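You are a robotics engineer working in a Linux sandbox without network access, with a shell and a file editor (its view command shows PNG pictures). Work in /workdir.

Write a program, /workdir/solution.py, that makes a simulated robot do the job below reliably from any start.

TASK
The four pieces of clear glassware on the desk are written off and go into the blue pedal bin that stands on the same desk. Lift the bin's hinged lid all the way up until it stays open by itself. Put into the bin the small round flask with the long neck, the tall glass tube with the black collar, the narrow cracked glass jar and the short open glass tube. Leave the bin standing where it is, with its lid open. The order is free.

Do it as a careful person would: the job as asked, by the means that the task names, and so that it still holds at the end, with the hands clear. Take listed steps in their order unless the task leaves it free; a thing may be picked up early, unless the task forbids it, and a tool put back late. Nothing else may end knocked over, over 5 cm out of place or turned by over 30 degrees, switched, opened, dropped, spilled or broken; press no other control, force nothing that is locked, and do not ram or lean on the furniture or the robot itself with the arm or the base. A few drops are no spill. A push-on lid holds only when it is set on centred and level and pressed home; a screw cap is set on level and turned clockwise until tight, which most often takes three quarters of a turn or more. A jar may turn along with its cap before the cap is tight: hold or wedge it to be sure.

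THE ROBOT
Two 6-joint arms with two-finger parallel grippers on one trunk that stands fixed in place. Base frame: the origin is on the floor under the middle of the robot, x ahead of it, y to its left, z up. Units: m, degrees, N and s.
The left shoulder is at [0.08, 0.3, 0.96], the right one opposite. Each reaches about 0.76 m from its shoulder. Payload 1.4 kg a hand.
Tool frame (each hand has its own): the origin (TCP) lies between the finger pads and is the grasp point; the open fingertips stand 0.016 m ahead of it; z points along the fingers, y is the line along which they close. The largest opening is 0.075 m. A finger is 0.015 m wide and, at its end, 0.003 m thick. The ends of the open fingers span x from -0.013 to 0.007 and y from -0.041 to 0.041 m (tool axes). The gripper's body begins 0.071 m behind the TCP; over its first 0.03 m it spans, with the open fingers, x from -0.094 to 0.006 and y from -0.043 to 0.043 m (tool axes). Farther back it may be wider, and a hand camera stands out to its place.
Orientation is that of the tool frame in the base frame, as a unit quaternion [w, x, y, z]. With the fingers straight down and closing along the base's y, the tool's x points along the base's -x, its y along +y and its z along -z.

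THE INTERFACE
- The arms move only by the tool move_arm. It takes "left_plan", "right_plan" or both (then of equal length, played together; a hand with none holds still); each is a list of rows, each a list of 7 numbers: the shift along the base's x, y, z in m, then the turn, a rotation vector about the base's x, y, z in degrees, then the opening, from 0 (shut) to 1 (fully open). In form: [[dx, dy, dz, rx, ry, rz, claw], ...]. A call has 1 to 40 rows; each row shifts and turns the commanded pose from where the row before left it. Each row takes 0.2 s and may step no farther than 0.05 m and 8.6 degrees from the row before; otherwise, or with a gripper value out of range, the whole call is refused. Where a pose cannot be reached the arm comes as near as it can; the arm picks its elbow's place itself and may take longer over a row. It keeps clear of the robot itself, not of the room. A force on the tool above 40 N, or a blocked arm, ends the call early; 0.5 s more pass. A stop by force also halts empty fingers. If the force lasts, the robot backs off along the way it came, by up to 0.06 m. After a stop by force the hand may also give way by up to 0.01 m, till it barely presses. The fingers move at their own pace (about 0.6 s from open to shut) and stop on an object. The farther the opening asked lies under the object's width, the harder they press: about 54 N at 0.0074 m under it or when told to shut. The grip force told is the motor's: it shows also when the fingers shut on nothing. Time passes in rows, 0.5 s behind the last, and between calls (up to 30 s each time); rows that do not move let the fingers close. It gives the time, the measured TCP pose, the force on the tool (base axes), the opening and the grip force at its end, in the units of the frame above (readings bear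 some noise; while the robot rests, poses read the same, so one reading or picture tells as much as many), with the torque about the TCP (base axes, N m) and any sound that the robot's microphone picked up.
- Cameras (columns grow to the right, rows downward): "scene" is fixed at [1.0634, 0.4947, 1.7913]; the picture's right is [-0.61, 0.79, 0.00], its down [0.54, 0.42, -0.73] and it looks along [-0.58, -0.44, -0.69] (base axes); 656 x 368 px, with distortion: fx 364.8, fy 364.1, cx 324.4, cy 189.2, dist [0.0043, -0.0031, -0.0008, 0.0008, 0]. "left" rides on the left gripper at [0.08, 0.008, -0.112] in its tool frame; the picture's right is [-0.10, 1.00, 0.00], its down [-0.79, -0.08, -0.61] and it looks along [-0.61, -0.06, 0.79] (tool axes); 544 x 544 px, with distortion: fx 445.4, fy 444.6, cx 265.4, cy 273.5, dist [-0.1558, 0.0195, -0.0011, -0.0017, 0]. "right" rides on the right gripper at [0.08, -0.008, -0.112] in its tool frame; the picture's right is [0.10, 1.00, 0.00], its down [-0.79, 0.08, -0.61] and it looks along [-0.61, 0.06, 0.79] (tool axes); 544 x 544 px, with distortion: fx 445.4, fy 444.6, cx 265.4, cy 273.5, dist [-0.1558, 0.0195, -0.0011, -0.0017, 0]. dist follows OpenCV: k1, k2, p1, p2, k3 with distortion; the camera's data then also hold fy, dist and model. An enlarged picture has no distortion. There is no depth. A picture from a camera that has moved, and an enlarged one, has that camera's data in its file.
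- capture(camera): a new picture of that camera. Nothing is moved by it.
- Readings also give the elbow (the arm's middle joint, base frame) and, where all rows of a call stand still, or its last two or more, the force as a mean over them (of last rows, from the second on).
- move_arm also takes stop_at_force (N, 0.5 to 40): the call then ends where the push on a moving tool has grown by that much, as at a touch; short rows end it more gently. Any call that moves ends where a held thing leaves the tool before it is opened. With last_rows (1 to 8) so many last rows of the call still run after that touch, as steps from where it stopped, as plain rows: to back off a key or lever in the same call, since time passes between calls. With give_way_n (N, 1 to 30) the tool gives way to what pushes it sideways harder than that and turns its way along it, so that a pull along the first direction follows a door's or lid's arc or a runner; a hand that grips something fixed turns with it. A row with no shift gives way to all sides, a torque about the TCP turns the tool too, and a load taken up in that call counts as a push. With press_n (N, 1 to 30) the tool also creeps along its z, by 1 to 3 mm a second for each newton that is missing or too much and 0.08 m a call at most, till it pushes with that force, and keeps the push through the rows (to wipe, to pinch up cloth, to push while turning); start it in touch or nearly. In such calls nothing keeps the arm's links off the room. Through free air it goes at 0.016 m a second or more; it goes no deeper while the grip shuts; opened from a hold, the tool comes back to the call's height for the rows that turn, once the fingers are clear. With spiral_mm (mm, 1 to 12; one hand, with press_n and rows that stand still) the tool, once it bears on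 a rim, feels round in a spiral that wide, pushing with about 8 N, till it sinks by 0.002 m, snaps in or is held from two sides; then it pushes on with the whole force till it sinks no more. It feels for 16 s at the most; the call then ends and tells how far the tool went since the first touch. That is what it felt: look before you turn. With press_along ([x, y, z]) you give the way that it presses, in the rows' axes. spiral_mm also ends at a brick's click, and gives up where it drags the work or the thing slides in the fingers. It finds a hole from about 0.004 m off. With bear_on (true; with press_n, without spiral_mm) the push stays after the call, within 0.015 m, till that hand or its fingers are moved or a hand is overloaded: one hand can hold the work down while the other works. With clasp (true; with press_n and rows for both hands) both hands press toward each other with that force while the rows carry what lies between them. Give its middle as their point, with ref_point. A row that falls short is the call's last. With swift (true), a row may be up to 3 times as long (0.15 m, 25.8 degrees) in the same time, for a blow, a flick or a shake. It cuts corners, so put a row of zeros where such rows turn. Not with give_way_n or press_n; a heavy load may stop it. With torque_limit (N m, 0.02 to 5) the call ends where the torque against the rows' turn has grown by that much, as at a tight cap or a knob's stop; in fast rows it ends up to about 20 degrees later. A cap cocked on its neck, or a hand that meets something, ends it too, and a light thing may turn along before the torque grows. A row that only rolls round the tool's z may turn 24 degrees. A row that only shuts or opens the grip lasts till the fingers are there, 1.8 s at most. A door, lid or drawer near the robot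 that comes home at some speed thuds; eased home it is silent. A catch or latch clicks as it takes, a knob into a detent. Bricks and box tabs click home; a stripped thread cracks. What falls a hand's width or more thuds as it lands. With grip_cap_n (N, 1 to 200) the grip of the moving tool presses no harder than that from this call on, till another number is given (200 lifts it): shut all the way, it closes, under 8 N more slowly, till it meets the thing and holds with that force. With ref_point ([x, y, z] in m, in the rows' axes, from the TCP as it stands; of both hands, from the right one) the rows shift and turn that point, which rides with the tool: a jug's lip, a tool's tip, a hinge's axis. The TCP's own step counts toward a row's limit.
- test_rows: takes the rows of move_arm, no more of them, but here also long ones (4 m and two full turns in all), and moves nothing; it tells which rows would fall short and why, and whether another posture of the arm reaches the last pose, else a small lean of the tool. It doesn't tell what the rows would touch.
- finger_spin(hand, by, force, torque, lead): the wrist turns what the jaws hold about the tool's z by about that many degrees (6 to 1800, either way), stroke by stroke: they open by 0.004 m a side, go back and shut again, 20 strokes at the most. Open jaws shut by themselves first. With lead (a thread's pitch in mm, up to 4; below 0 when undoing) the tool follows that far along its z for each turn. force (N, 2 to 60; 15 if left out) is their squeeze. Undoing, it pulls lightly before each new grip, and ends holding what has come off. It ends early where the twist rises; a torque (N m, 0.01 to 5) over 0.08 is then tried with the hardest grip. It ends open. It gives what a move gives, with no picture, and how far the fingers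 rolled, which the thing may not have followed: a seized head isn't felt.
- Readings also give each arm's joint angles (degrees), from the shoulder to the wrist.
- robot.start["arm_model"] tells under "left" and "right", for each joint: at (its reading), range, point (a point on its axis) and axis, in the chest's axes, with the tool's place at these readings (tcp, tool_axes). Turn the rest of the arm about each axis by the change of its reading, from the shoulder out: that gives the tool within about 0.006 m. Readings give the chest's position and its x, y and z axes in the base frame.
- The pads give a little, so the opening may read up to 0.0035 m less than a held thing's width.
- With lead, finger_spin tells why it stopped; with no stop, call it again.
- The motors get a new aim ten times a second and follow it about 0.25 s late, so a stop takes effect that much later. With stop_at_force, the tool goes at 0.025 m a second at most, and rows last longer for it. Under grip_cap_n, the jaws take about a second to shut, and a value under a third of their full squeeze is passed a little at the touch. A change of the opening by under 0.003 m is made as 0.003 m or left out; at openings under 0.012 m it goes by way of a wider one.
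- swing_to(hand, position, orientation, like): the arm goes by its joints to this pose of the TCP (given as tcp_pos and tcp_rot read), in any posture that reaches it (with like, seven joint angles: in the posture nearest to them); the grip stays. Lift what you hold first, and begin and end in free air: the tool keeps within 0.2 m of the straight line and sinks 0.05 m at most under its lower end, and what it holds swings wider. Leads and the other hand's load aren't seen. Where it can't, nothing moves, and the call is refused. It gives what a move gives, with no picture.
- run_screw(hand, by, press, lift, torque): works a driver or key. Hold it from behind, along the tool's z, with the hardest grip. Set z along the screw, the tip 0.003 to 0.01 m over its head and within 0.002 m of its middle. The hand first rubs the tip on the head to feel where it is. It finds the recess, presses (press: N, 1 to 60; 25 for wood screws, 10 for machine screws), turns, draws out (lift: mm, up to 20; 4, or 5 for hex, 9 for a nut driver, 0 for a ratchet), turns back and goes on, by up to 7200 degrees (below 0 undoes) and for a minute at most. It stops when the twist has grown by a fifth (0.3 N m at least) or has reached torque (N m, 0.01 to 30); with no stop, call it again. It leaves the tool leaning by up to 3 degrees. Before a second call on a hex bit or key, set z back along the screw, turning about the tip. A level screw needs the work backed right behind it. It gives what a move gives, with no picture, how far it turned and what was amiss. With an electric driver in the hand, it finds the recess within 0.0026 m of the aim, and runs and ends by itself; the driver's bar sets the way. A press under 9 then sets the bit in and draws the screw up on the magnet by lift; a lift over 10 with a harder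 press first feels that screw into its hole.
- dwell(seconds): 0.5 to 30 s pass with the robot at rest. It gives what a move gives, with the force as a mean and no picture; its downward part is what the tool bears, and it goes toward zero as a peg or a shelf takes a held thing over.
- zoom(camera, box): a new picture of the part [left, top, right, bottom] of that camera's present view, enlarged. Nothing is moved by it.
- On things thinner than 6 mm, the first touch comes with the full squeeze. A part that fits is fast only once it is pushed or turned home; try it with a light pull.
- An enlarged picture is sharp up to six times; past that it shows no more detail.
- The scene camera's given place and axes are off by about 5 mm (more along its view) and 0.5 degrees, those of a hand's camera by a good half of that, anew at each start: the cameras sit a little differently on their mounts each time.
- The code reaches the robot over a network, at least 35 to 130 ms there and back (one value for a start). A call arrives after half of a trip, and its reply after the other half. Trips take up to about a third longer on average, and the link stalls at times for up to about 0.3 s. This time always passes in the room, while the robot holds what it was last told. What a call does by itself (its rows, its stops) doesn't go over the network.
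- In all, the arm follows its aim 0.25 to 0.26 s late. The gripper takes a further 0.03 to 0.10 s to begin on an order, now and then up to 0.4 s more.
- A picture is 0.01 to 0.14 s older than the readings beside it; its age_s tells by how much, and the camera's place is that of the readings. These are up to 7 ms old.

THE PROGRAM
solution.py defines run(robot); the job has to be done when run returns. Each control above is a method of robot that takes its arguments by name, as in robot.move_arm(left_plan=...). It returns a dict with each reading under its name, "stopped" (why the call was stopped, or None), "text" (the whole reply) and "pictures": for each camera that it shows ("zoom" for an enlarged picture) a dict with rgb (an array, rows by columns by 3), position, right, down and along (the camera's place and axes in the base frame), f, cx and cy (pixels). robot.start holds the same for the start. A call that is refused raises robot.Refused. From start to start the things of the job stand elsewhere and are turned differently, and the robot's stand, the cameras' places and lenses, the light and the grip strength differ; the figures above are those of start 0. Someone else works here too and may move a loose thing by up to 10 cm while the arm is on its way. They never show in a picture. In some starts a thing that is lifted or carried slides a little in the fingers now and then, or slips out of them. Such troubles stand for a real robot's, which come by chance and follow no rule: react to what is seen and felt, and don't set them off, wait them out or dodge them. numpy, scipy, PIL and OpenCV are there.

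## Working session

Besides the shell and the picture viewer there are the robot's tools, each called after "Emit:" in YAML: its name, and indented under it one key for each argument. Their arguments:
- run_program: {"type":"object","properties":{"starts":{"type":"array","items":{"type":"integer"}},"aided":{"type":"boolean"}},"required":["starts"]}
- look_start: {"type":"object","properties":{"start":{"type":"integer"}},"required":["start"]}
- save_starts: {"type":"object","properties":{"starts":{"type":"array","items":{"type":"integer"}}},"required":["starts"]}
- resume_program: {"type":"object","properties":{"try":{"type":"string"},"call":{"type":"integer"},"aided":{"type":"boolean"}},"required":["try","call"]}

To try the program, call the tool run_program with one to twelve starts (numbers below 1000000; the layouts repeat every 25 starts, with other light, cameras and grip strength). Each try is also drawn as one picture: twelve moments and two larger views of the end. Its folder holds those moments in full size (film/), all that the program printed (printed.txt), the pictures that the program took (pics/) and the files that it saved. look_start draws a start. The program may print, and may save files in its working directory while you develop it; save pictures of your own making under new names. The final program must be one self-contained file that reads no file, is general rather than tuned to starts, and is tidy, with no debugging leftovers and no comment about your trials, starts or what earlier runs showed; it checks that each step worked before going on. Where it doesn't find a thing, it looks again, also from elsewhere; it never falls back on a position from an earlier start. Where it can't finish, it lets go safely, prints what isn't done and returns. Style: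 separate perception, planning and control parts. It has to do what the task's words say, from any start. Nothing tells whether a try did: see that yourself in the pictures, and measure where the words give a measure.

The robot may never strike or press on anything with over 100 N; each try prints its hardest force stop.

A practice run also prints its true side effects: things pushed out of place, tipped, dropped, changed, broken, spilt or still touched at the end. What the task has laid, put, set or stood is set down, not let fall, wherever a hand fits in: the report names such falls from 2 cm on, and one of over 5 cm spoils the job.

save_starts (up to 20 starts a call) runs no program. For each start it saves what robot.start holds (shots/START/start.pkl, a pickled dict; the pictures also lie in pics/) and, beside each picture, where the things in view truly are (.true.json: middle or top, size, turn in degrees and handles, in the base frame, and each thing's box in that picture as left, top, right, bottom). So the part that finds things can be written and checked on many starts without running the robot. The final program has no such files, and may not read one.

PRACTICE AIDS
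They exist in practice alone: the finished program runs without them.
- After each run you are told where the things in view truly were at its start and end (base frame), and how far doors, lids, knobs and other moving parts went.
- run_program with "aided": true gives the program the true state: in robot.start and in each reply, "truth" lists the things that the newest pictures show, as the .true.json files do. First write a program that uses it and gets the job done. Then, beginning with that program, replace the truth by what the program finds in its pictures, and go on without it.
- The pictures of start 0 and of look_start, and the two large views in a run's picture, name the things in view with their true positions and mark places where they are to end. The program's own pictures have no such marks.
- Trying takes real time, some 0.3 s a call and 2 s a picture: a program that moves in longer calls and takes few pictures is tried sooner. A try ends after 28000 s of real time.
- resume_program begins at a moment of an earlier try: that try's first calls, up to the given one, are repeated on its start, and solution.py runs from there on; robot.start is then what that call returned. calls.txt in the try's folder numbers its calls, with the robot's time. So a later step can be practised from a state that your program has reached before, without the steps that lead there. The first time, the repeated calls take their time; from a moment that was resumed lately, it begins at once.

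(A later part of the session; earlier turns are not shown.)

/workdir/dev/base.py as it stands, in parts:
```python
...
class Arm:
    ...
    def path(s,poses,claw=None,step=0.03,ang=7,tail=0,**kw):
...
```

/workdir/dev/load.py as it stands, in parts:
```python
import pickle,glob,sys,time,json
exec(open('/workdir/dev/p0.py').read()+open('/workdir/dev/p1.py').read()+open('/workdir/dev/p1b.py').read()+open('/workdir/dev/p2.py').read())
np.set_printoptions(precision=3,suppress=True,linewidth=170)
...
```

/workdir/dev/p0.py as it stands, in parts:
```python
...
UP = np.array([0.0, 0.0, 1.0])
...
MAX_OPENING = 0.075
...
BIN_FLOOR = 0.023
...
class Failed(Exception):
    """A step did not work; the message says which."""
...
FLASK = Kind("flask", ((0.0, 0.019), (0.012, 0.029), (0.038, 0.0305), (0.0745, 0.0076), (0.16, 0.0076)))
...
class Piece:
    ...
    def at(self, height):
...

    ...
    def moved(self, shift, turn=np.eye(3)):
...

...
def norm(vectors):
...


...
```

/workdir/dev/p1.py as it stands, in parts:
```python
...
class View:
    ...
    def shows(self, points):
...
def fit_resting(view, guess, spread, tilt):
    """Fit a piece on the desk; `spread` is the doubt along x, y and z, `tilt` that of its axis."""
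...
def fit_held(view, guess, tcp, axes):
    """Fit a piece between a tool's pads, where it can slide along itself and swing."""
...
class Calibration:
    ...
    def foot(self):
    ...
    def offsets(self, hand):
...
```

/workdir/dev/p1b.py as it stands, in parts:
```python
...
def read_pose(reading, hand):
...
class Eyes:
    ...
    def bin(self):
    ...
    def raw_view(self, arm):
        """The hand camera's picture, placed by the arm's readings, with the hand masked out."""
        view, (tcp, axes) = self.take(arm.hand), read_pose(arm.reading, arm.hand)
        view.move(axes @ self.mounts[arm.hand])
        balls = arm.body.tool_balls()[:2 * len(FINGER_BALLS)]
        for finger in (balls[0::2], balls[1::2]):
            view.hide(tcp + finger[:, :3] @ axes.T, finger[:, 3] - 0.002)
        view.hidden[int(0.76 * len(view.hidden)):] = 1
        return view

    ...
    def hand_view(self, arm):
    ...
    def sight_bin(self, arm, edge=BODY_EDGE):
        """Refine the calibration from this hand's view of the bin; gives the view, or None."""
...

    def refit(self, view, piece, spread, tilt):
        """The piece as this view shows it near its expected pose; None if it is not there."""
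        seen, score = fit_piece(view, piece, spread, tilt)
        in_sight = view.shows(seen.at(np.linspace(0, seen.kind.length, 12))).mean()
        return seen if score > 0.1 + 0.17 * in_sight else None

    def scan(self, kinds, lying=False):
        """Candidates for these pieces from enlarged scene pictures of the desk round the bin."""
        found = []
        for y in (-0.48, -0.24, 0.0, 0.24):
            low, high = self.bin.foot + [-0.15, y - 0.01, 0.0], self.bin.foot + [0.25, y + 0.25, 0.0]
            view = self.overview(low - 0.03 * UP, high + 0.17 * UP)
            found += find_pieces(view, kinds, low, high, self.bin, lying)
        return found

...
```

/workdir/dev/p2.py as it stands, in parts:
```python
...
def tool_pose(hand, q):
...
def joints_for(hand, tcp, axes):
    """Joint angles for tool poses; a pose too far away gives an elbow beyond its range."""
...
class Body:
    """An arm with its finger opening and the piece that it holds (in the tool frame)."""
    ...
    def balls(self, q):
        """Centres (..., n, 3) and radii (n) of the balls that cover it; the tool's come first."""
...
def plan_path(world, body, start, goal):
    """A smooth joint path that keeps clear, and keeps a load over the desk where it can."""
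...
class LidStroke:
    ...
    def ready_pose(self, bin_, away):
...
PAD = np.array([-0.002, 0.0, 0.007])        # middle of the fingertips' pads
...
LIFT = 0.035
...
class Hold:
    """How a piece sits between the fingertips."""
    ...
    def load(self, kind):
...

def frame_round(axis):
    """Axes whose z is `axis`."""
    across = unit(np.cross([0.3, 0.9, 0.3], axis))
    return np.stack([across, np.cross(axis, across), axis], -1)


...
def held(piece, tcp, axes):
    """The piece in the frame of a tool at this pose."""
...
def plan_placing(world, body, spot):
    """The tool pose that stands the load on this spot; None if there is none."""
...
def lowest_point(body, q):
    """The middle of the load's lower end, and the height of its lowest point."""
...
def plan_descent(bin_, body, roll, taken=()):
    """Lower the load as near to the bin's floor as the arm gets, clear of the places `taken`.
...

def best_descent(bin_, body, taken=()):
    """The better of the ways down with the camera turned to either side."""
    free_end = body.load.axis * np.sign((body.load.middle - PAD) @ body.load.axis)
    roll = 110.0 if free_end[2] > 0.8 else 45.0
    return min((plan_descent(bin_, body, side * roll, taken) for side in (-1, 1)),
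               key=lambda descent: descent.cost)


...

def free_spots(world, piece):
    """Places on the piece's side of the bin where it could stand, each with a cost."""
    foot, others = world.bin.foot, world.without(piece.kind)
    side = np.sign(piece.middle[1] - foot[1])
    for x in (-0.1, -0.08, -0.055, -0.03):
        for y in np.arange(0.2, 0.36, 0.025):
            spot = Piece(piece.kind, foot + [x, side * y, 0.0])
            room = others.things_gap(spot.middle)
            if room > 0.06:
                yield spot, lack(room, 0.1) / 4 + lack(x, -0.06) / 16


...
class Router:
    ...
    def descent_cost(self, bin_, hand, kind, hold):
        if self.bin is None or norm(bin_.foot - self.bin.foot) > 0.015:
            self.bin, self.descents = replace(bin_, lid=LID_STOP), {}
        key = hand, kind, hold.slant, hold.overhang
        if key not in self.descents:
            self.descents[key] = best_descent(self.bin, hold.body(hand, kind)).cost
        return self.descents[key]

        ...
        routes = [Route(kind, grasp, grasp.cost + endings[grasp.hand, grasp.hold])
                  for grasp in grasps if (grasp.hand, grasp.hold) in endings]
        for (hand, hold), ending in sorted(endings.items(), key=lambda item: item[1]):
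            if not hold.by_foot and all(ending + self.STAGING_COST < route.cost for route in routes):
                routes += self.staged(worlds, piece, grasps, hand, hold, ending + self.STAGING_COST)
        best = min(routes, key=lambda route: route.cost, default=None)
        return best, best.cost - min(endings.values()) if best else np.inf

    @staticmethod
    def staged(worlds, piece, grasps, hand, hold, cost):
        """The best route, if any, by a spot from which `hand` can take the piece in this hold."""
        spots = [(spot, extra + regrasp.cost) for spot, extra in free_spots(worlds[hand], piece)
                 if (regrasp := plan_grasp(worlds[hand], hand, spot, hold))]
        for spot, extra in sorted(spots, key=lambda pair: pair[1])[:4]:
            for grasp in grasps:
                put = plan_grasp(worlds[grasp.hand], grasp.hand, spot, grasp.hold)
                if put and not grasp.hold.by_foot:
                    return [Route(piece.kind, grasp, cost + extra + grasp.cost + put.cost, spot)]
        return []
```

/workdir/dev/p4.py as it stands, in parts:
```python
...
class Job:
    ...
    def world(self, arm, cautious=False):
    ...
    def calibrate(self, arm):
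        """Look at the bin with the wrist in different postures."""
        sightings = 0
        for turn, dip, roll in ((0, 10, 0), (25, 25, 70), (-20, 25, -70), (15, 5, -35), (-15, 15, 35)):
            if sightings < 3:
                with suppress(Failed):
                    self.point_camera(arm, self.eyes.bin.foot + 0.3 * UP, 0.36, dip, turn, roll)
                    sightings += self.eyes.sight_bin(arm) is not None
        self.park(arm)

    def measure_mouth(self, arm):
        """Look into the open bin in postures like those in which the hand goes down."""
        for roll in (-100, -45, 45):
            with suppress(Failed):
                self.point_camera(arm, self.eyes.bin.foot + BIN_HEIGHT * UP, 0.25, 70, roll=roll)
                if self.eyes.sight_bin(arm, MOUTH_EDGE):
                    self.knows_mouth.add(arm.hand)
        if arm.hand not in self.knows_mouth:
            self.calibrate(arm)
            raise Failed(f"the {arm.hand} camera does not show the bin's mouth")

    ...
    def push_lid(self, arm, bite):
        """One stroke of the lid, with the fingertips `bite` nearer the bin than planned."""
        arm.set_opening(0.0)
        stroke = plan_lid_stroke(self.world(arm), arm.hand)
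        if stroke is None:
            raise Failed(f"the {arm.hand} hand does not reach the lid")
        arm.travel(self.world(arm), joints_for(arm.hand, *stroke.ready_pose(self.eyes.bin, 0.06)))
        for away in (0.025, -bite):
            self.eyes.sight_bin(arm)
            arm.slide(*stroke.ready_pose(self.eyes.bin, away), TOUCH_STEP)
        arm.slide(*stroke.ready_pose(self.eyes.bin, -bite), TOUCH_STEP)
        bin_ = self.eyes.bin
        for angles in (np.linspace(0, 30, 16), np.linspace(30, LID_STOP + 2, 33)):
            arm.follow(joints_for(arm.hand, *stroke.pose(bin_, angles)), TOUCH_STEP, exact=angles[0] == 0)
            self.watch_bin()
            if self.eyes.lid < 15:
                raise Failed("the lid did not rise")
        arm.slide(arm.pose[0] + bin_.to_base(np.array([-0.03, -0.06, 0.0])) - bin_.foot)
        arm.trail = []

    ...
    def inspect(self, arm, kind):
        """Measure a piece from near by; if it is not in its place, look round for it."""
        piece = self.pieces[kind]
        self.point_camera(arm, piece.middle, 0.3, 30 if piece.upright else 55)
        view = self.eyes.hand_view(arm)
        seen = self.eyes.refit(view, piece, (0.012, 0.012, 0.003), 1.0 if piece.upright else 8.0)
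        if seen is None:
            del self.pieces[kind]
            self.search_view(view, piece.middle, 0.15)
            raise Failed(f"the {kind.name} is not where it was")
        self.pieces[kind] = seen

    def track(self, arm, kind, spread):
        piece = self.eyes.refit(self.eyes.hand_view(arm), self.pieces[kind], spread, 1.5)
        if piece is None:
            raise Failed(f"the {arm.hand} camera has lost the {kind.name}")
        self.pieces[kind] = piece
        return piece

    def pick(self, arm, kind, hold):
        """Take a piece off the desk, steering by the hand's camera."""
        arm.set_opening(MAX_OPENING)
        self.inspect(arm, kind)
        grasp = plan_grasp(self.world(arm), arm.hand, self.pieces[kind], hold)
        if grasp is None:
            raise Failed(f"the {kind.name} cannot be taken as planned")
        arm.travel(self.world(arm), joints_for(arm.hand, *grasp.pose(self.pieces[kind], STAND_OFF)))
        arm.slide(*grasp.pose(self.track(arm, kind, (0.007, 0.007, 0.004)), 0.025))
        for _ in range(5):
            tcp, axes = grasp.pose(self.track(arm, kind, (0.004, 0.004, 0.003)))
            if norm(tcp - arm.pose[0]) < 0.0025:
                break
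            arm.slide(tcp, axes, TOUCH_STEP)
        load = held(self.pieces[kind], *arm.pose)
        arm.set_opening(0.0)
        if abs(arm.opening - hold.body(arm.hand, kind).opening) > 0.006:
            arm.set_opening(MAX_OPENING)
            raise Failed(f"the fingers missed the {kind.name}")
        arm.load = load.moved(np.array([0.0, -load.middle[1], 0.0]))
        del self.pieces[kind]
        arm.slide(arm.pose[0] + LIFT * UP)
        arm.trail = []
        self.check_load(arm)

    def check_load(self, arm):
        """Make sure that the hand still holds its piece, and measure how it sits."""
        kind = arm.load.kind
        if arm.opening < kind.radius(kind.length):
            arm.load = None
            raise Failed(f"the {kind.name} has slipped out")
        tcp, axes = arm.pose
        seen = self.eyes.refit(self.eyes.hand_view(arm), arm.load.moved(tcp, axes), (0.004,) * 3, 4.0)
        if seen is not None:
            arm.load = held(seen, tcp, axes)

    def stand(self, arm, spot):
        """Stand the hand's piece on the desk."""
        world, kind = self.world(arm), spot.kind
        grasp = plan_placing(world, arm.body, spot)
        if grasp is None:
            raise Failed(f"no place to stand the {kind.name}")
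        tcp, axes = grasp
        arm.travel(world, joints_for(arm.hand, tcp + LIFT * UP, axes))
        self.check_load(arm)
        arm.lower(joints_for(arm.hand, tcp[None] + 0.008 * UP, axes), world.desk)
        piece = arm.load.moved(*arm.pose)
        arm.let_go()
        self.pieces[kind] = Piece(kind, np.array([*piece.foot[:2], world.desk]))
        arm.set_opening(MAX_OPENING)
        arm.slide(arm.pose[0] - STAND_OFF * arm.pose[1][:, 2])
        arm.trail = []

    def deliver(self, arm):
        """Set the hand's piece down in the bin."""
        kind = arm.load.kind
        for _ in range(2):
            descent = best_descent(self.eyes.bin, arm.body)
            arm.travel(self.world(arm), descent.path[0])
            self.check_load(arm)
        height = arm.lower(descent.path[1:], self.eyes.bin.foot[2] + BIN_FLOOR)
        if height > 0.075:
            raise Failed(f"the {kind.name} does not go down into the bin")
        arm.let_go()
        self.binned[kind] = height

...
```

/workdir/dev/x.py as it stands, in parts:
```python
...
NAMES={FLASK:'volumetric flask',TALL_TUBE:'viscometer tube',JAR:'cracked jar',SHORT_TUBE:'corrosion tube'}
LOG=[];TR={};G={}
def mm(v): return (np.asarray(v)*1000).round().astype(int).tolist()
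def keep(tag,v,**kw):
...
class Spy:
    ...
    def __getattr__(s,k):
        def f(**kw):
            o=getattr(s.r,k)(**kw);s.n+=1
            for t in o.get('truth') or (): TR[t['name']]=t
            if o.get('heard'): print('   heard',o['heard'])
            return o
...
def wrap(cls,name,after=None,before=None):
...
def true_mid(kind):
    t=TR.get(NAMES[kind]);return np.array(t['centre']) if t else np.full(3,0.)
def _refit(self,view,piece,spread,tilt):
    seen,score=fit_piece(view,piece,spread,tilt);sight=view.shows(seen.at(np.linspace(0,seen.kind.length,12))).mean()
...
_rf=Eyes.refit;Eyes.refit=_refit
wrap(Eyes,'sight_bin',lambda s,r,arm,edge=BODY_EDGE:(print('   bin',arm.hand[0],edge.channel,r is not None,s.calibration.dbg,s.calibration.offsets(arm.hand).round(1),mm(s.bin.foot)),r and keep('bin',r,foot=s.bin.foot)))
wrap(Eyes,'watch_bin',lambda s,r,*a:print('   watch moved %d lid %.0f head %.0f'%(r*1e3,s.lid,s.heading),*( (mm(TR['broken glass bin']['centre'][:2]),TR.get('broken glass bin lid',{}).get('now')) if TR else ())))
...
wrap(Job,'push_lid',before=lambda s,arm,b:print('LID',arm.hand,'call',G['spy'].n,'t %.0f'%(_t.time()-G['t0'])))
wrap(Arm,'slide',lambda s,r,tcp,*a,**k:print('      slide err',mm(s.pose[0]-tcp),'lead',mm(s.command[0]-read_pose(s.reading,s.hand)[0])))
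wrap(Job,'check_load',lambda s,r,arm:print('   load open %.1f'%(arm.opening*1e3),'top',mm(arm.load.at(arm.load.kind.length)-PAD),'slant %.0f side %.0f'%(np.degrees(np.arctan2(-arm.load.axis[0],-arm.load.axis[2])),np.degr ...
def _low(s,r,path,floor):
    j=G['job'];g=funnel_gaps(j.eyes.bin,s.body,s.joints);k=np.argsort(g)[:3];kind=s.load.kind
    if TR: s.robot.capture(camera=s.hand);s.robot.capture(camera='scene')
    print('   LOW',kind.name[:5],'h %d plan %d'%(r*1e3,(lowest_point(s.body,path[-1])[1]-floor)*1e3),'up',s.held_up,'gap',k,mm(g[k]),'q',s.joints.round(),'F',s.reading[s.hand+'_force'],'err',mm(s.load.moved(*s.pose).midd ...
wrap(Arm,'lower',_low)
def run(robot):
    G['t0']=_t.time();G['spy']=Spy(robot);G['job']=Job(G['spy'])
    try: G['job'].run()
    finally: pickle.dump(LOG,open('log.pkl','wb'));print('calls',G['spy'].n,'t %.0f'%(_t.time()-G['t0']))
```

```bash
cd /workdir; cat > dev/p3.py <<'E'


# ----------------------------------------------------------------------------
# Control: one arm
# ----------------------------------------------------------------------------

FREE_STEP, NEAR_STEP, TOUCH_STEP = 0.035, 0.016, 0.009      # metres a row
GRIP_FORCE = 30.0


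class Arm:
    """Moves one arm through true postures, making up for its readings' errors and its friction."""

    def __init__(self, robot, hand, calibration):
        self.robot, self.hand, self.calibration = robot, hand, calibration
        self.reading = robot.start
        self.claw = min(self.opening / MAX_OPENING, 1.0)
        self.load = None
        self.trail = []             # postures passed since the last planned move through free air
        # By how much each joint trails its command: friction either way, and sag.
        self.friction, self.sag = np.array([0.23, 0.52, 0.5, 0.45, 0.27, 0.3]), np.zeros(6)
        self.rest()

    def rest(self):
        """Take the pose that is read as the one commanded and wanted."""
        self.command = read_pose(self.reading, self.hand)
        self.goal = self.joints

    @property
    def read_joints(self):
        swing, shoulder, _, elbow, bend, side, roll = self.reading[self.hand + "_joint angles"]
        mirror = -1 if self.hand == "left" else 1
        return np.array([mirror * swing, shoulder, elbow, bend, mirror * (side - 90), mirror * roll])

    @property
    def joints(self):
        return self.read_joints + self.calibration.offsets(self.hand)

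    @property
    def pose(self):
        return tool_pose(self.hand, self.joints)

    @property
    def lag(self):
        return joints_for(self.hand, *self.command) - self.read_joints - self.sag

    @property
    def miss(self):
        """From where the tool was last sent to where it has got."""
        return self.pose[0] - tool_pose(self.hand, self.goal)[0]

    @property
    def opening(self):
        return self.reading[self.hand + "_opening"]

    @property
    def body(self):
        return Body(self.hand, self.opening, self.load)

    def send(self, rows, **options):
        for first in range(0, len(rows), 40):
            plan = [[*map(float, row), float(self.claw)] for row in rows[first:first + 40]]
            self.reading = self.robot.move_arm(**{self.hand + "_plan": plan}, **options)
            if self.reading["stopped"]:
                self.rest()
                raise Failed(f"the {self.hand} arm stopped: {self.reading['stopped']}")

    def run_through(self, aims, step):
        """Command these joint readings one after the other at `step` a row, easing in and out."""
        places, turns = tool_pose(self.hand, aims)
        places = np.vstack([self.command[0], places])
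        turns = Rotation.from_matrix(np.concatenate([self.command[1][None], turns]))
        swings = (turns[1:] * turns[:-1].inv()).as_rotvec(degrees=True)
        rows = np.maximum(norm(np.diff(places, axis=0)) / step, norm(swings) / (190 * step))
        progress = np.concatenate([[0], np.cumsum(rows + 1e-6)])
        count = int(progress[-1]) + 3
        pace = np.minimum(np.minimum(np.arange(count), np.arange(count)[::-1]) + 1, 3)
        marks = np.concatenate([[0], np.cumsum(pace) / pace.sum()]) * progress[-1]
        places = np.column_stack([np.interp(marks, progress, column) for column in places.T])
        turns = Slerp(progress, turns)(np.minimum(marks, progress[-1]))
        self.command = places[-1], turns[-1].as_matrix()
        self.send(np.hstack([np.diff(places, axis=0),
                             (turns[1:] * turns[:-1].inv()).as_rotvec(degrees=True)]))

    def follow(self, path, step):
        """Pass through these postures, leading each joint by what it trails in its direction."""
        self.trail += [self.joints, *path[:-1]]
        leads = [self.lag]
        for move in np.diff(path, axis=0, prepend=[self.joints]):
            leads.append(np.clip(leads[-1] + 3 * move, -self.friction, self.friction))
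        self.goal = path[-1]
        self.run_through(path - self.calibration.offsets(self.hand) + leads[1:] + self.sag, step)
        if norm(self.miss) < 0.01:
            surplus = 0.2 * np.clip(self.lag - leads[-1], -0.5, 0.5)
            self.sag = self.sag + surplus
            self.friction = np.clip(self.friction + surplus * leads[-1] / self.friction, 0.1, 1.2)

    def travel(self, world, goal):
        """Go to a posture by a planned path."""
        if np.abs(goal - self.joints).max() < 2.0:
            return
        try:
            self.follow(plan_path(world, self.body, self.joints, goal)[1:], FREE_STEP)
        finally:
            self.trail = []
        if norm(self.miss) > 0.03:
            raise Failed(f"the {self.hand} arm did not arrive")

    def slide(self, tcp, axes=None, step=NEAR_STEP):
        """Go straight to a pose."""
        start, turn = self.pose
        turns = Rotation.from_matrix([turn, turn if axes is None else axes])
        share = np.linspace(0, 1, int(norm(tcp - start) / 0.008) + 2)[1:]
        self.follow(joints_for(self.hand, start + np.outer(share, tcp - start),
                               Slerp([0, 1], turns)(share).as_matrix()), step)

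    def retrace(self):
        """Back out to where the last planned move ended."""
        if self.trail:
            self.follow(np.array(self.trail[::-1]), NEAR_STEP)
            self.trail = []

    def height_over(self, floor):
        return lowest_point(self.body, self.joints)[1] - floor

    def lower(self, path, floor):
        """Take the load down this path and on to the floor, or till something holds the hand up."""
        for first in range(0, len(path), 3):
            self.follow(path[first:first + 3], TOUCH_STEP)
            if self.miss[2] > 0.012:
                return
        tcp, axes = tool_pose(self.hand, self.goal)
        for sunk in (0.005, 0.01, 0.015, 0.02, 0.025):
            if self.height_over(floor) > -0.002 and self.miss[2] < 0.009:
                self.follow(joints_for(self.hand, tcp[None] - sunk * UP, axes), TOUCH_STEP)

    def let_go(self):
        """Take the push off the load and open the fingers a little."""
        if norm(self.miss) > 0.005:
            self.follow(self.joints[None], TOUCH_STEP)
        width, self.load = self.opening, None
        self.set_opening(width + 0.006, rows=2)
        self.set_opening(width + 0.024, rows=2)

    def set_opening(self, opening, rows=6):
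        self.claw = float(np.clip(opening / MAX_OPENING, 0, 1))
        self.send(np.zeros((rows, 6)), grip_cap_n=GRIP_FORCE)
E
python3 - <<'E'
s=open('/workdir/dev/p1b.py').read()
s=s.replace('''        for finger in (balls[0::2], balls[1::2]):
''','''        for finger in () if arm.load else (balls[0::2], balls[1::2]):
''').replace("placed by the arm's readings, with the hand masked out","placed by the arm's readings, with an empty hand masked out")
a=s.index('    def refit(');b=s.index('    def scan(')
s=s[:a]+'''    @staticmethod
    def resting_piece(view, piece, spread):
        """The piece as this view shows it near its expected place; None if it is not there."""
        seen, score = fit_resting(view, piece, spread, 1.2 if piece.upright else 6.0)
        return seen if score > 0.2 else None

    def held_piece(self, arm):
        """How the hand's piece sits now, in the tool frame; None if the picture does not tell."""
        view, (tcp, axes) = self.hand_view(arm), arm.pose
        piece, fits = arm.load.moved(tcp, axes), []
        outward = piece.axis * np.sign((piece.middle - tcp) @ piece.axis)
        for slid in (0.0, 0.012, 0.024, 0.036, -0.012):
            fits.append(fit_held(view, piece.moved(slid * outward), tcp, axes))
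            if fits[-1][1] > 0.5:
                break
        seen, score = max(fits, key=lambda fit: fit[1])
        return held(seen, tcp, axes) if score > 0.36 else None

'''+s[b:]
open('/workdir/dev/p1b.py','w').write(s)

s=open('/workdir/dev/p2.py').read()
a=s.index('def best_descent(');b=s.index('def free_spots(')
s=s[:a]+'''def descent_rolls(body):
    """Rolls of the wrist from which a way down is sought, the likeliest first."""
    if abs(body.load.axis[2]) > 0.8:
        return -110.0, 110.0
    return (45.0, -45.0) if body.hand == "left" else (-45.0, 45.0)


def best_descent(bin_, body, taken=()):
    return min((plan_descent(bin_, body, roll, taken) for roll in descent_rolls(body)),
               key=lambda descent: descent.cost)


def holds_for(piece):
    """The holds worth trying, each with a cost for how little of the piece it covers or shows."""
    ends = (False,) if piece.upright or piece.kind is FLASK else (False, True)
    slants = (10.0, 30.0, 45.0, 60.0, 75.0) if piece.upright else (45.0, 60.0, 75.0)
    return {Hold(slant, overhang, by_foot): cost + (slant > 70) for slant in slants for by_foot in ends
            for overhang, cost in ((0.007, 3.5), (0.018, 1.5), (0.032, 0.0))}


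'''+s[b:]
s=s.replace("            self.descents[key] = best_descent(self.bin, hold.body(hand, kind)).cost\n","""            body = hold.body(hand, kind)
            self.descents[key] = plan_descent(self.bin, body, descent_rolls(body)[0]).cost
""")
s=s.replace('''def frame_round(axis):''','''def overhang_of(load):
    """How far a piece in the tool frame reaches beyond the pads' middle with its held end."""
    height = (PAD - load.foot) @ load.axis
    return min(height, load.kind.length - height)


def frame_round(axis):''')
open('/workdir/dev/p2.py','w').write(s)

s=open('/workdir/dev/p4.py').read()
s=s.replace("        for roll in (-100, -45, 45):\n","        for roll in (-100, 45 if arm.hand == \"left\" else -45):\n")
s=s.replace("""        seen = self.eyes.refit(view, piece, (0.012, 0.012, 0.003), 1.0 if piece.upright else 8.0)
""","""        seen = self.eyes.resting_piece(view, piece, (0.01, 0.01, 0.003))
""").replace("""self.eyes.refit(self.eyes.hand_view(arm), self.pieces[kind], spread, 1.5)""","""self.eyes.resting_piece(self.eyes.hand_view(arm), self.pieces[kind], spread)""")
s=s.replace("""        tcp, axes = arm.pose
        seen = self.eyes.refit(self.eyes.hand_view(arm), arm.load.moved(tcp, axes), (0.004,) * 3, 4.0)
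        if seen is not None:
            arm.load = held(seen, tcp, axes)
""","""        arm.load = self.eyes.held_piece(arm) or arm.load
""")
s=s.replace("""        arm.slide(*stroke.ready_pose(self.eyes.bin, -bite), TOUCH_STEP)
        bin_""","""        if norm(arm.miss) > 0.003:
            arm.slide(*stroke.ready_pose(self.eyes.bin, -bite), TOUCH_STEP)
        bin_""").replace(", TOUCH_STEP, exact=angles[0] == 0)",", TOUCH_STEP)")
s=s.replace("""            self.eyes.sight_bin(arm)
            arm.slide(*stroke""","""            arm.slide(*stroke""")
s=s.replace("""        for _ in range(5):
            tcp, axes = grasp.pose(self.track(arm, kind, (0.004, 0.004, 0.003)))
            if norm(tcp - arm.pose[0]) < 0.0025:
                break
""","""        for attempt in range(5):
            tcp, axes = grasp.pose(self.track(arm, kind, (0.004, 0.004, 0.003)))
            if norm(tcp - arm.pose[0]) < 0.003 + 0.0007 * attempt:
                break
""")
s=s.replace("""        arm.slide(arm.pose[0] + LIFT * UP)
        arm.trail = []
        self.check_load(arm)
""","""        arm.slide(arm.pose[0] + LIFT * UP)
        arm.trail = []
        self.check_load(arm)
""")
s=s.replace("""        arm.lower(joints_for(arm.hand, tcp[None] + 0.008 * UP, axes), world.desk)
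""","""        tcp, axes = plan_placing(world, arm.body, spot) or grasp
        arm.lower(joints_for(arm.hand, tcp + np.outer([0.025, 0.015, 0.004], UP), axes), world.desk)
""")
s=s.replace("""        for _ in range(2):
            descent = best_descent(self.eyes.bin, arm.body)
            arm.travel(self.world(arm), descent.path[0])
            self.check_load(arm)
        height = arm.lower(descent.path[1:], self.eyes.bin.foot[2] + BIN_FLOOR)
""","""        arm.travel(self.world(arm), best_descent(self.eyes.bin, arm.body).path[0])
        self.check_load(arm)
        descent, floor = best_descent(self.eyes.bin, arm.body), self.eyes.bin.foot[2] + BIN_FLOOR
        arm.travel(self.world(arm), descent.path[0])
        arm.lower(descent.path[1:], floor)
        height = arm.height_over(floor)
""")
open('/workdir/dev/p4.py','w').write(s)

s=open('/workdir/dev/x.py').read()
a=s.index('def _refit');b=s.index("wrap(Eyes,'sight_bin'")
s=s[:a]+'''_fp=fit_piece;QUIET=[0]
def fit_piece(view,guess,shifts,tilts,pivot):
    seen,score=_fp(view,guess,shifts,tilts,pivot)
    if not QUIET[0]:
        keep('fit',view,guess=(guess.kind.name,guess.foot,guess.axis),fit=(seen.foot,seen.axis),score=score);L=guess.kind.length
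        print('   fit#%d'%(len(LOG)-1),guess.kind.name[:5],'sc %.2f'%score,'moved',mm(seen.at(L)-guess.at(L)),'tilt %.1f'%np.degrees(norm(seen.axis-guess.axis)),'err',mm(seen.middle-true_mid(guess.kind)) if TR else '')
    return seen,score
_fs=find_pieces
def find_pieces(*a):
    QUIET[0]=1;r=_fs(*a);QUIET[0]=0;return r
'''+s[b:]
s=s.replace("o=getattr(s.r,k)(**kw);s.n+=1","t0=_t.time();o=getattr(s.r,k)(**kw);s.n+=1;TM[k]=TM.get(k,0)+_t.time()-t0;G['T']=o.get('time_s',G.get('T'))")
s=s.replace("LOG=[];TR={};G={}","LOG=[];TR={};G={};TM={}").replace("print('calls',G['spy'].n,","print('calls',G['spy'].n,{k:round(v) for k,v in TM.items()},'cpu %.0f'%_t.process_time(),")
s=s.replace("""wrap(Arm,'slide',lambda s,r,tcp,*a,**k:print('      slide err',mm(s.pose[0]-tcp),'lead',mm(s.command[0]-read_pose(s.reading,s.hand)[0])))""","""wrap(Arm,'slide',lambda s,r,tcp,*a,**k:print('      slide err',mm(s.miss)))
wrap(Arm,'set_opening',lambda s,r,o,**k:o==0 and print('   shut',s.opening,s.reading[s.hand+'_grasp_force'],'fric',s.friction.round(2),s.sag.round(2)))""")
s=s.replace("print('   load open %.1f'%(arm.opening*1e3),","print('   load open %.1f'%(arm.opening*1e3),arm.reading[arm.hand+'_grasp_force'],'over %.0f'%(overhang_of(arm.load)*1e3),")
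s=s.replace("'h %d plan %d'%(r*1e3,","'h %d plan %d'%(s.height_over(floor)*1e3,").replace("'up',s.held_up,","'miss',mm(s.miss),").replace("s.robot.capture(camera=s.hand);s.robot.capture(camera='scene')","s.robot.capture(camera=s.hand)")
s=s.replace("mm(s.load.moved(*s.pose).middle-true_mid(kind)) if TR else '')","mm(s.load.moved(*s.pose).middle-true_mid(kind)) if TR else '','tilt %.0f'%np.degrees(np.arccos(abs((s.pose[1]@s.load.axis)[2]))))")
open('/workdir/dev/x.py','w').write(s)
E
./mk x
```

```text
1829 solution.py
```

Emit:
run_program:
  starts: [0,10]
  aided: true

```text
start 0: the program ran to its end; ended at 718 s after 333 calls; force stops 0; side effects: none; picture: runs/019_start0/film.png
truly, at the start (base frame, m): broken glass bin lid middle [0.59, 0.149, 1.093], turned to -0.0 degrees (shut 0.0, open 94.0); cracked jar middle [0.486, 0.339, 0.792], turned 171.0 degrees; broken glass bin middle [0.59, 0.15, 0.902], turned 0.0 degrees; volumetric flask middle [0.656, -0.065, 0.81], turned 107.0 degrees; corrosion tube middle [0.539, 0.448, 0.785], turned -71.0 degrees; viscometer tube middle [0.724, -0.162, 0.815], turned -167.0 degrees; broken glass bin pedal middle [0.59, 0.0, 0.769], turned to -0.0 degrees (shut 0.0, open 6.0)
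truly, at the end (base frame, m): broken glass bin lid middle [0.589, 0.299, 1.204], turned to 94.0 degrees (shut 0.0, open 94.0); cracked jar middle [0.56, 0.085, 0.771], turned 76.0 degrees; broken glass bin middle [0.589, 0.151, 0.902], turned 0.0 degrees; volumetric flask middle [0.602, 0.091, 0.83], turned 5.0 degrees; viscometer tube middle [0.632, 0.156, 0.839], turned -90.0 degrees
truly, parts that move: broken glass bin lid turns from 0 (shut) to 94 (open) degrees: -0 at the start, -0 to 94 on the way, 94 at the end; broken glass bin pedal turns from 0 (shut) to 6 (open) degrees: -0 at the start, -0 to -0 on the way, -0 at the end
 0.538 -0.119  0.729] call 265 t 1317
   fit#51 tall  sc 0.51 moved [1, 9, -2] tilt 1.3 err [5, 10, -3]
   fit#52 tall  sc 0.76 moved [0, 0, 0] tilt 1.4 err [7, 11, -3]
      slide err [1, -1, 4]
   fit#53 tall  sc 0.69 moved [1, -2, 1] tilt 0.4 err [8, 9, -2]
      slide err [-1, 0, 0]
   fit#54 tall  sc 0.77 moved [1, 0, 0] tilt 0.3 err [8, 8, -3]
   shut 0.0315 26.0 fric [0.15 0.61 0.53 0.6  0.25 0.13] [ 0.12  0.14  0.17 -0.15  0.09  0.01]
      slide err [-2, 0, -12]
   fit#55 tall  sc 0.61 moved [-9, -3, -16] tilt 1.6 err [9, 8, 0]
   load open 31.4 26.1 over 15 top [-9, -1, -14] slant 58 side -1
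   fit#56 tall  sc 0.50 moved [-2, 1, -1] tilt 0.4 err [7, 8, -2]
   load open 31.4 25.7 over 14 top [-8, 0, -15] slant 58 side -0
   LOW tall  h -2 plan 4 miss [5, 3, 9] gap [38 43 37] [-176, -170, -169] q [ 21.  25. 116. -22.   1.   0.] F [-0.7, -0.8, 4.0] err [9, 9, -2] tilt 2
      slide err [-1, 0, -1]
   watch moved 2 lid 93 head 0 [589, 151] 94.0
ROUTE tall tube with the collar left Hold(slant=45.0, overhang=0.032, by_foot=False) None call 291 t 1402
   fit#57 tall  sc 0.47 moved [-4, -10, -1] tilt 0.9 err [8, 0, -1]
   fit#58 tall  sc 0.48 moved [1, 3, 1] tilt 0.6 err [9, 3, 0]
      slide err [-1, 0, 2]
   fit#59 tall  sc 0.44 moved [-2, 2, 7] tilt 0.8 err [8, 4, 6]
      slide err [-1, 0, -1]
   fit#60 tall  sc 0.59 moved [0, 0, -7] tilt 0.3 err [8, 4, 0]
      slide err [0, 0, 0]
   fit#61 tall  sc 0.45 moved [0, 0, 0] tilt 0.3 err [8, 3, 0]
   shut 0.0299 26.2 fric [0.16 0.84 0.47 0.48 0.23 0.26] [ 0.23 -0.05  0.42 -0.87  0.1   0.29]
      slide err [-2, 1, -7]
   fit#62 tall  sc 0.48 moved [-1, 0, 2] tilt 0.7 err [8, 3, 0]
   fit#63 tall  sc 0.48 moved [0, 0, 16] tilt 0.0 err [8, 3, 3]
   fit#64 tall  sc 0.47 moved [0, -1, 19] tilt 0.6 err [8, 3, -7]
   fit#65 tall  sc 0.24 moved [-1, 0, 4] tilt 0.1 err [7, 3, -34]
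   fit#66 tall  sc 0.47 moved [-1, 0, -10] tilt 0.8 err [8, 3, 0]
   load open 29.9 25.6 over 36 top [-25, -1, -26] slant 45 side 0
   fit#67 tall  sc 0.61 moved [-1, -1, -1] tilt 3.4 err [10, 10, -2]
   load open 29.9 25.9 over 36 top [-24, -1, -26] slant 41 side -0
   LOW tall  h 0 plan 1 miss [2, -1, 13] gap [43 62 61] [12, 12, 14] q [-15.  60.  39.  48. -19. -30.] F [-7.2, 2.8, 4.4] err [8, 7, -2] tilt 4
   watch moved 2 lid 93 head 0 [589, 151] 94.0
{'short tube': 0.019, 'cracked jar': 0.016, 'flask': 0.004, 'tall tube with the collar': 0.0} 93.49009161230673
calls 333 {'move_arm': 1349, 'capture': 102, 'zoom': 14} cpu 119 t 1581

start 10: the program ran to its end; ended at 573 s after 278 calls; force stops 0; side effects: corrosion tube was dropped, not set down; corrosion tube was let fall 6 cm into its place; picture: runs/019_start10/film.png
truly, at the start (base frame, m): broken glass bin lid middle [0.64, 0.049, 1.093], turned to -0.0 degrees (shut 0.0, open 94.0); cracked jar middle [0.556, 0.319, 0.792], turned -75.0 degrees; broken glass bin middle [0.64, 0.05, 0.902], turned 0.0 degrees; volumetric flask middle [0.539, -0.282, 0.81], turned 9.0 degrees; corrosion tube middle [0.702, 0.293, 0.785], turned -53.0 degrees; viscometer tube middle [0.715, -0.275, 0.815], turned 21.0 degrees; broken glass bin pedal middle [0.64, -0.1, 0.769], turned to -0.0 degrees (shut 0.0, open 6.0)
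truly, at the end (base frame, m): broken glass bin lid middle [0.641, 0.199, 1.204], turned to 94.0 degrees (shut 0.0, open 94.0); cracked jar middle [0.592, 0.067, 0.771], turned -91.0 degrees; broken glass bin middle [0.64, 0.051, 0.902], turned 0.0 degrees; volumetric flask middle [0.705, 0.046, 0.834], turned 100.0 degrees; corrosion tube middle [0.644, 0.032, 0.809], turned -118.0 degrees; viscometer tube middle [0.672, 0.005, 0.839], turned 23.0 degrees
truly, parts that move: broken glass bin lid turns from 0 (shut) to 94 (open) degrees: -0 at the start, -0 to 94 on the way, 94 at the end; broken glass bin pedal turns from 0 (shut) to 6 (open) degrees: -0 at the start, -0 to -0 on the way, -0 at the end
 [0, 2, 0]
   fit#76 tall  sc 0.60 moved [1, 0, 1] tilt 0.5 err [-2, -5, -2]
      slide err [0, 0, 1]
   fit#77 tall  sc 0.52 moved [5, -2, 1] tilt 0.3 err [3, -6, -1]
      slide err [2, 1, 1]
   fit#78 tall  sc 0.67 moved [-5, -2, -2] tilt 0.3 err [-2, -8, -3]
      slide err [0, 2, -8]
   fit#79 tall  sc 0.70 moved [2, 0, 2] tilt 0.3 err [-1, -8, -1]
      slide err [-1, 1, -4]
   fit#80 tall  sc 0.71 moved [0, 1, 1] tilt 0.7 err [-2, -7, -1]
   shut 0.0292 30.7 fric [0.16 0.72 0.48 0.45 0.26 0.29] [ 0.28 -0.05 -0.24  0.41  0.41  0.16]
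      slide err [-3, 0, -11]
   fit#81 tall  sc 0.69 moved [2, -1, -1] tilt 1.0 err [-1, -8, 0]
   load open 29.2 30.1 over 36 top [-32, -1, -16] slant 61 side 0
   fit#82 tall  sc 0.69 moved [4, 2, 1] tilt 1.7 err [0, -3, 0]
   load open 29.2 30.5 over 38 top [-36, 0, -13] slant 63 side 0
   LOW tall  h 0 plan 4 miss [5, 0, 11] gap [38 37 43] [-183, -174, -171] q [ 12.  24. 130. -40.   1.   1.] F [-2.0, -0.6, 5.9] err [0, -3, -1] tilt 2
      slide err [0, 0, 1]
   watch moved 1 lid 94 head 0 [640, 51] 94.0
ROUTE tall tube with the collar left Hold(slant=60.0, overhang=0.007, by_foot=False) None call 239 t 1114
   fit#83 tall  sc 0.55 moved [0, -2, 1] tilt 0.9 err [-3, -8, 0]
   fit#84 tall  sc 0.50 moved [-1, 5, 2] tilt 0.8 err [-5, -2, 2]
      slide err [3, -3, 5]
   fit#85 tall  sc 0.50 moved [-1, 1, 0] tilt 0.5 err [-6, -1, 2]
      slide err [1, -2, 4]
   fit#86 tall  sc 0.54 moved [-1, -1, 2] tilt 1.2 err [-5, -4, 4]
   shut 0.0308 30.1 fric [0.1  1.02 0.8  0.52 0.21 0.31] [-0.05 -0.12 -0.19  0.11  0.02 -0.14]
      slide err [-2, 1, -3]
   fit#87 tall  sc 0.42 moved [-1, 0, 1] tilt 1.2 err [-5, -5, 4]
   fit#88 tall  sc 0.42 moved [-1, 0, 13] tilt 1.4 err [-5, -5, 4]
   fit#89 tall  sc 0.39 moved [0, 0, 25] tilt 0.6 err [-5, -5, 4]
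   fit#90 tall  sc 0.21 moved [0, -1, 4] tilt 1.8 err [-7, -3, -28]
   fit#91 tall  sc 0.42 moved [-1, -1, -11] tilt 1.0 err [-5, -5, 4]
   load open 30.8 29.7 over 5 top [-4, -1, -4] slant 59 side -0
   fit#92 tall  sc 0.54 moved [0, -1, 0] tilt 1.4 err [1, 2, 1]
   load open 30.8 30.1 over 6 top [-5, -1, -3] slant 60 side 0
   LOW tall  h 26 plan 23 miss [0, -1, 12] gap [55 54 43] [-3, 4, 5] q [-24.  65.  29.  34.  22.  26.] F [4.9, -1.4, 0.9] err [-5, -5, 2] tilt 10
   watch moved 1 lid 94 head -0 [640, 51] 94.0
{'cracked jar': 0.061, 'short tube': 0.069, 'flask': 0.036, 'tall tube with the collar': 0.026} 94.0
calls 278 {'move_arm': 1075, 'capture': 107, 'zoom': 7} cpu 108 t 1296
```

```bash
cd /workdir; grep -v "fit#\|slide err\|watch" runs/019_start10/printed.txt | cut -c1-170; echo; grep -v "fit#\|slide err\|watch\|  bin" runs/019_start0/printed.txt | cut -c1-170 | head -32
```

```text
   found [('cr', 0.68), ('fl', 0.66), ('ta', 0.54), ('sh', 0.51), ('sh', 0.51), ('sh', 0.46), ('cr', 0.36)] missing []
   bin l blue True (33, 33, 39) [-0.5 -0.   0.1  0.7  0.6  5.9] [651, 38, 730]
   bin l blue True (35, 31, 36) [-0.7  0.3  0.1  0.3  0.5  6. ] [652, 38, 730]
   bin l blue True (23, 20, 33) [-0.5  0.  -0.4  0.9  1.6  6.3] [646, 37, 729]
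   bin r blue True (41, 41, 41) [-0.4  0.1  0.2  0.6  0.7  2.2] [647, 39, 729]
   bin r blue True (32, 32, 34) [-1.3 -0.1  0.2  0.4 -0.7  1.4] [646, 40, 729]
   bin r blue True (33, 33, 37) [-1.4  0.1  0.5  0.2 -1.3  1.3] [646, 42, 730]
LID right call 21 t 94
   shut 0.0 29.3 fric [0.24 0.42 0.33 0.32 0.34 0.12] [-0.04  0.01  0.1  -0.07 -0.12 -0.05]
ROUTE cracked jar left Hold(slant=60.0, overhang=0.007, by_foot=False) None call 36 t 194
   bin l shade False (24, 19, 67) [-0.  -0.  -0.4  0.9  1.6  6.3] [646, 42, 730]
   bin l shade True (46, 42, 59) [ 0.3  0.4 -0.2  0.5  1.9  6. ] [644, 46, 729]
   shut 0.034 30.4 fric [0.15 0.51 0.36 0.33 0.3  0.28] [-0.14  0.06  0.05 -0.3  -0.18 -0.14]
   load open 34.0 30.0 over 6 top [-4, 0, -4] slant 60 side 0
   load open 34.0 29.7 over 6 top [-4, 0, -4] slant 60 side 0
   LOW crack h 60 plan 50 miss [1, -1, 15] gap [55 43 54] [-5, -1, 2] q [-23.  66.  26.  39. -23. -31.] F [2.8, -1.4, 1.9] err [-2, -1, 1] tilt 13
ROUTE short tube left Hold(slant=60.0, overhang=0.007, by_foot=False) None call 77 t 396
   shut 0.0348 30.0 fric [0.22 0.56 0.6  0.59 0.26 0.41] [ 0.03 -0.1   0.11 -0.34 -0.2   0.06]
   load open 34.8 29.6 over 3 top [-2, 0, -3] slant 61 side -1
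   load open 34.8 29.9 over 3 top [-3, 0, -2] slant 61 side -0
Trouble: the left arm stopped: stopped in row 2 (left hand): the arm was blocked (forearm on something outside); the commanded pose is now the measured one
   load open 34.6 29.8 over 4 top [-3, 0, -2] slant 60 side -0
   load open 34.6 30.0 over 4 top [-4, -1, -1] slant 61 side -0
   LOW short h 68 plan 58 miss [3, 4, 11] gap [55 43 54] [-6, -5, 2] q [-24.  67.  24.  42.  24.  34.] F [8.8, -3.0, 3.1] err [-3, -7, 2] tilt 14
ROUTE flask right Hold(slant=30.0, overhang=0.032, by_foot=False) [ 0.544 -0.204  0.729] call 136 t 702
   shut 0.0135 31.0 fric [0.12 0.5  0.46 0.56 0.42 0.17] [ 0.2   0.26 -0.23  0.21  0.15  0.15]
   load open 13.5 30.5 over 32 top [-19, 0, -26] slant 31 side 0
   load open 13.5 30.4 over 31 top [-18, 1, -25] slant 31 side 0
   LOW flask h -2 plan 4 miss [-1, 0, -2] gap [43 42 38] [-169, -152, -146] q [11. 33. 93. 24. -0.  0.] F [1.4, 0.0, 0.9] err [1, -2, -4] tilt 0
ROUTE flask left Hold(slant=60.0, overhang=0.007, by_foot=False) None call 161 t 799
   shut 0.0135 30.4 fric [0.14 0.76 0.39 0.34 0.2  0.24] [-0.08 -0.23  0.19 -0.23 -0.06  0.02]
   load open 13.5 31.0 over 11 top [-9, -1, -6] slant 57 side 0
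   load open 13.5 30.9 over 11 top [-10, 0, -6] slant 57 side 0
   LOW flask h 35 plan 31 miss [1, -1, 14] gap [55 54 43] [-5, 3, 4] q [-23.  65.  28.  36. -23. -31.] F [1.5, -2.7, 1.3] err [2, -1, -1] tilt 11
ROUTE tall tube with the collar right Hold(slant=60.0, overhang=0.032, by_foot=False) [ 0.544 -0.204  0.729] call 207 t 1009
   shut 0.0292 30.7 fric [0.16 0.72 0.48 0.45 0.26 0.29] [ 0.28 -0.05 -0.24  0.41  0.41  0.16]
   load open 29.2 30.1 over 36 top [-32, -1, -16] slant 61 side 0
   load open 29.2 30.5 over 38 top [-36, 0, -13] slant 63 side 0
   LOW tall  h 0 plan 4 miss [5, 0, 11] gap [38 37 43] [-183, -174, -171] q [ 12.  24. 130. -40.   1.   1.] F [-2.0, -0.6, 5.9] err [0, -3, -1] tilt 2
ROUTE tall tube with the collar left Hold(slant=60.0, overhang=0.007, by_foot=False) None call 239 t 1114
   shut 0.0308 30.1 fric [0.1  1.02 0.8  0.52 0.21 0.31] [-0.05 -0.12 -0.19  0.11  0.02 -0.14]
   load open 30.8 29.7 over 5 top [-4, -1, -4] slant 59 side -0
   load open 30.8 30.1 over 6 top [-5, -1, -3] slant 60 side 0
   LOW tall  h 26 plan 23 miss [0, -1, 12] gap [55 54 43] [-3, 4, 5] q [-24.  65.  29.  34.  22.  26.] F [4.9, -1.4, 0.9] err [-5, -5, 2] tilt 10
{'cracked jar': 0.061, 'short tube': 0.069, 'flask': 0.036, 'tall tube with the collar': 0.026} 94.0
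calls 278 {'move_arm': 1075, 'capture': 107, 'zoom': 7} cpu 108 t 1296

   found [('sh', 0.52), ('cr', 0.52), ('fl', 0.5), ('ta', 0.47), ('cr', 0.33), ('sh', 0.3), ('ta', 0.28)] missing []
LID left call 21 t 91
   shut 0.0 31.5 fric [0.21 0.33 0.43 0.28 0.36 0.17] [-0.04  0.06 -0.03 -0.   -0.03  0.03]
ROUTE short tube left Hold(slant=10.0, overhang=0.018, by_foot=False) None call 37 t 193
   shut 0.0353 25.5 fric [0.23 0.51 0.26 0.33 0.21 0.3 ] [-0.03 -0.09  0.14 -0.34 -0.06  0.02]
   load open 35.3 26.1 over 22 top [-3, -1, -21] slant 9 side -0
   load open 35.3 25.4 over 20 top [-4, -1, -20] slant 10 side -0
Trouble: the left arm stopped: stopped in row 5 (left hand): the arm was blocked; the commanded pose is now the measured one
   load open 35.0 31.6 over 18 top [-4, 0, -17] slant 10 side -0
   load open 34.2 26.7 over 20 top [-3, -1, -20] slant 9 side -0
   LOW short h 18 plan 14 miss [6, -2, 15] gap [62 43 61] [7, 7, 9] q [-18.  60.  41.  68.   9. 113.] F [7.6, -2.0, 5.1] err [4, 8, 0] tilt 15
ROUTE cracked jar left Hold(slant=45.0, overhang=0.018, by_foot=False) None call 99 t 512
   shut 0.035 25.3 fric [0.16 0.4  0.67 0.1  0.22 0.31] [-0.16 -0.07  0.48 -0.83 -0.27 -0.21]
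Trouble: the left arm stopped: stopped in row 5 (left hand): the held thing left the tool; the commanded pose is now the measured one
Trouble: the cracked jar has slipped out
   found [('cr', 0.51), ('cr', 0.23), ('cr', 0.21), ('cr', 0.21), ('cr', 0.2), ('cr', 0.19), ('cr', 0.16)] missing []
ROUTE cracked jar left Hold(slant=45.0, overhang=0.018, by_foot=False) None call 117 t 571
   shut 0.0345 31.2 fric [0.16 0.62 0.55 0.3  0.22 0.2 ] [-0.12 -0.02  0.3  -0.63 -0.16 -0.03]
   load open 34.5 32.0 over 19 top [-13, -1, -13] slant 45 side -0
   load open 33.5 26.1 over 19 top [-11, -2, -16] slant 49 side 0
   LOW crack h 16 plan 11 miss [7, -2, 15] gap [62 61 23] [7, 8, 10] q [-15.  60.  41.  52.  25.  51.] F [9.2, -1.3, 5.6] err [-1, 8, 0] tilt 15
ROUTE flask left Hold(slant=75.0, overhang=0.032, by_foot=False) None call 158 t 742
   shut 0.0153 25.3 fric [0.25 0.85 0.89 0.61 0.35 0.21] [-0.07  0.12  0.26 -0.69 -0.11  0.11]
   load open 15.3 26.0 over 31 top [-30, -1, -7] slant 76 side -0
   load open 15.3 25.0 over 30 top [-29, -1, -7] slant 75 side -0
   LOW flask h 125 plan 8 miss [11, -1, 19] gap [52 43 51] [16, 21, 24] q [-14.  52.  35.  52.  32.  54.] F [-0.6, 0.6, 3.7] err [5, 5, -3] tilt 32
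Trouble: the flask does not go down into the bin
   load open 15.3 25.6 over 30 top [-30, -1, -7] slant 74 side -0
   load open 14.7 29.0 over 31 top [-31, -1, -6] slant 75 side -0
   LOW flask h 125 plan 8 miss [9, 0, 20] gap [52 43 51] [16, 19, 24] q [-14.  52.  34.  53.  33.  55.] F [-3.2, -0.5, 0.6] err [6, 5, -1] tilt 32
Trouble: the flask does not go down into the bin
   load open 13.5 30.5 over 29 top [-29, -1, -4] slant 72 side -0
```

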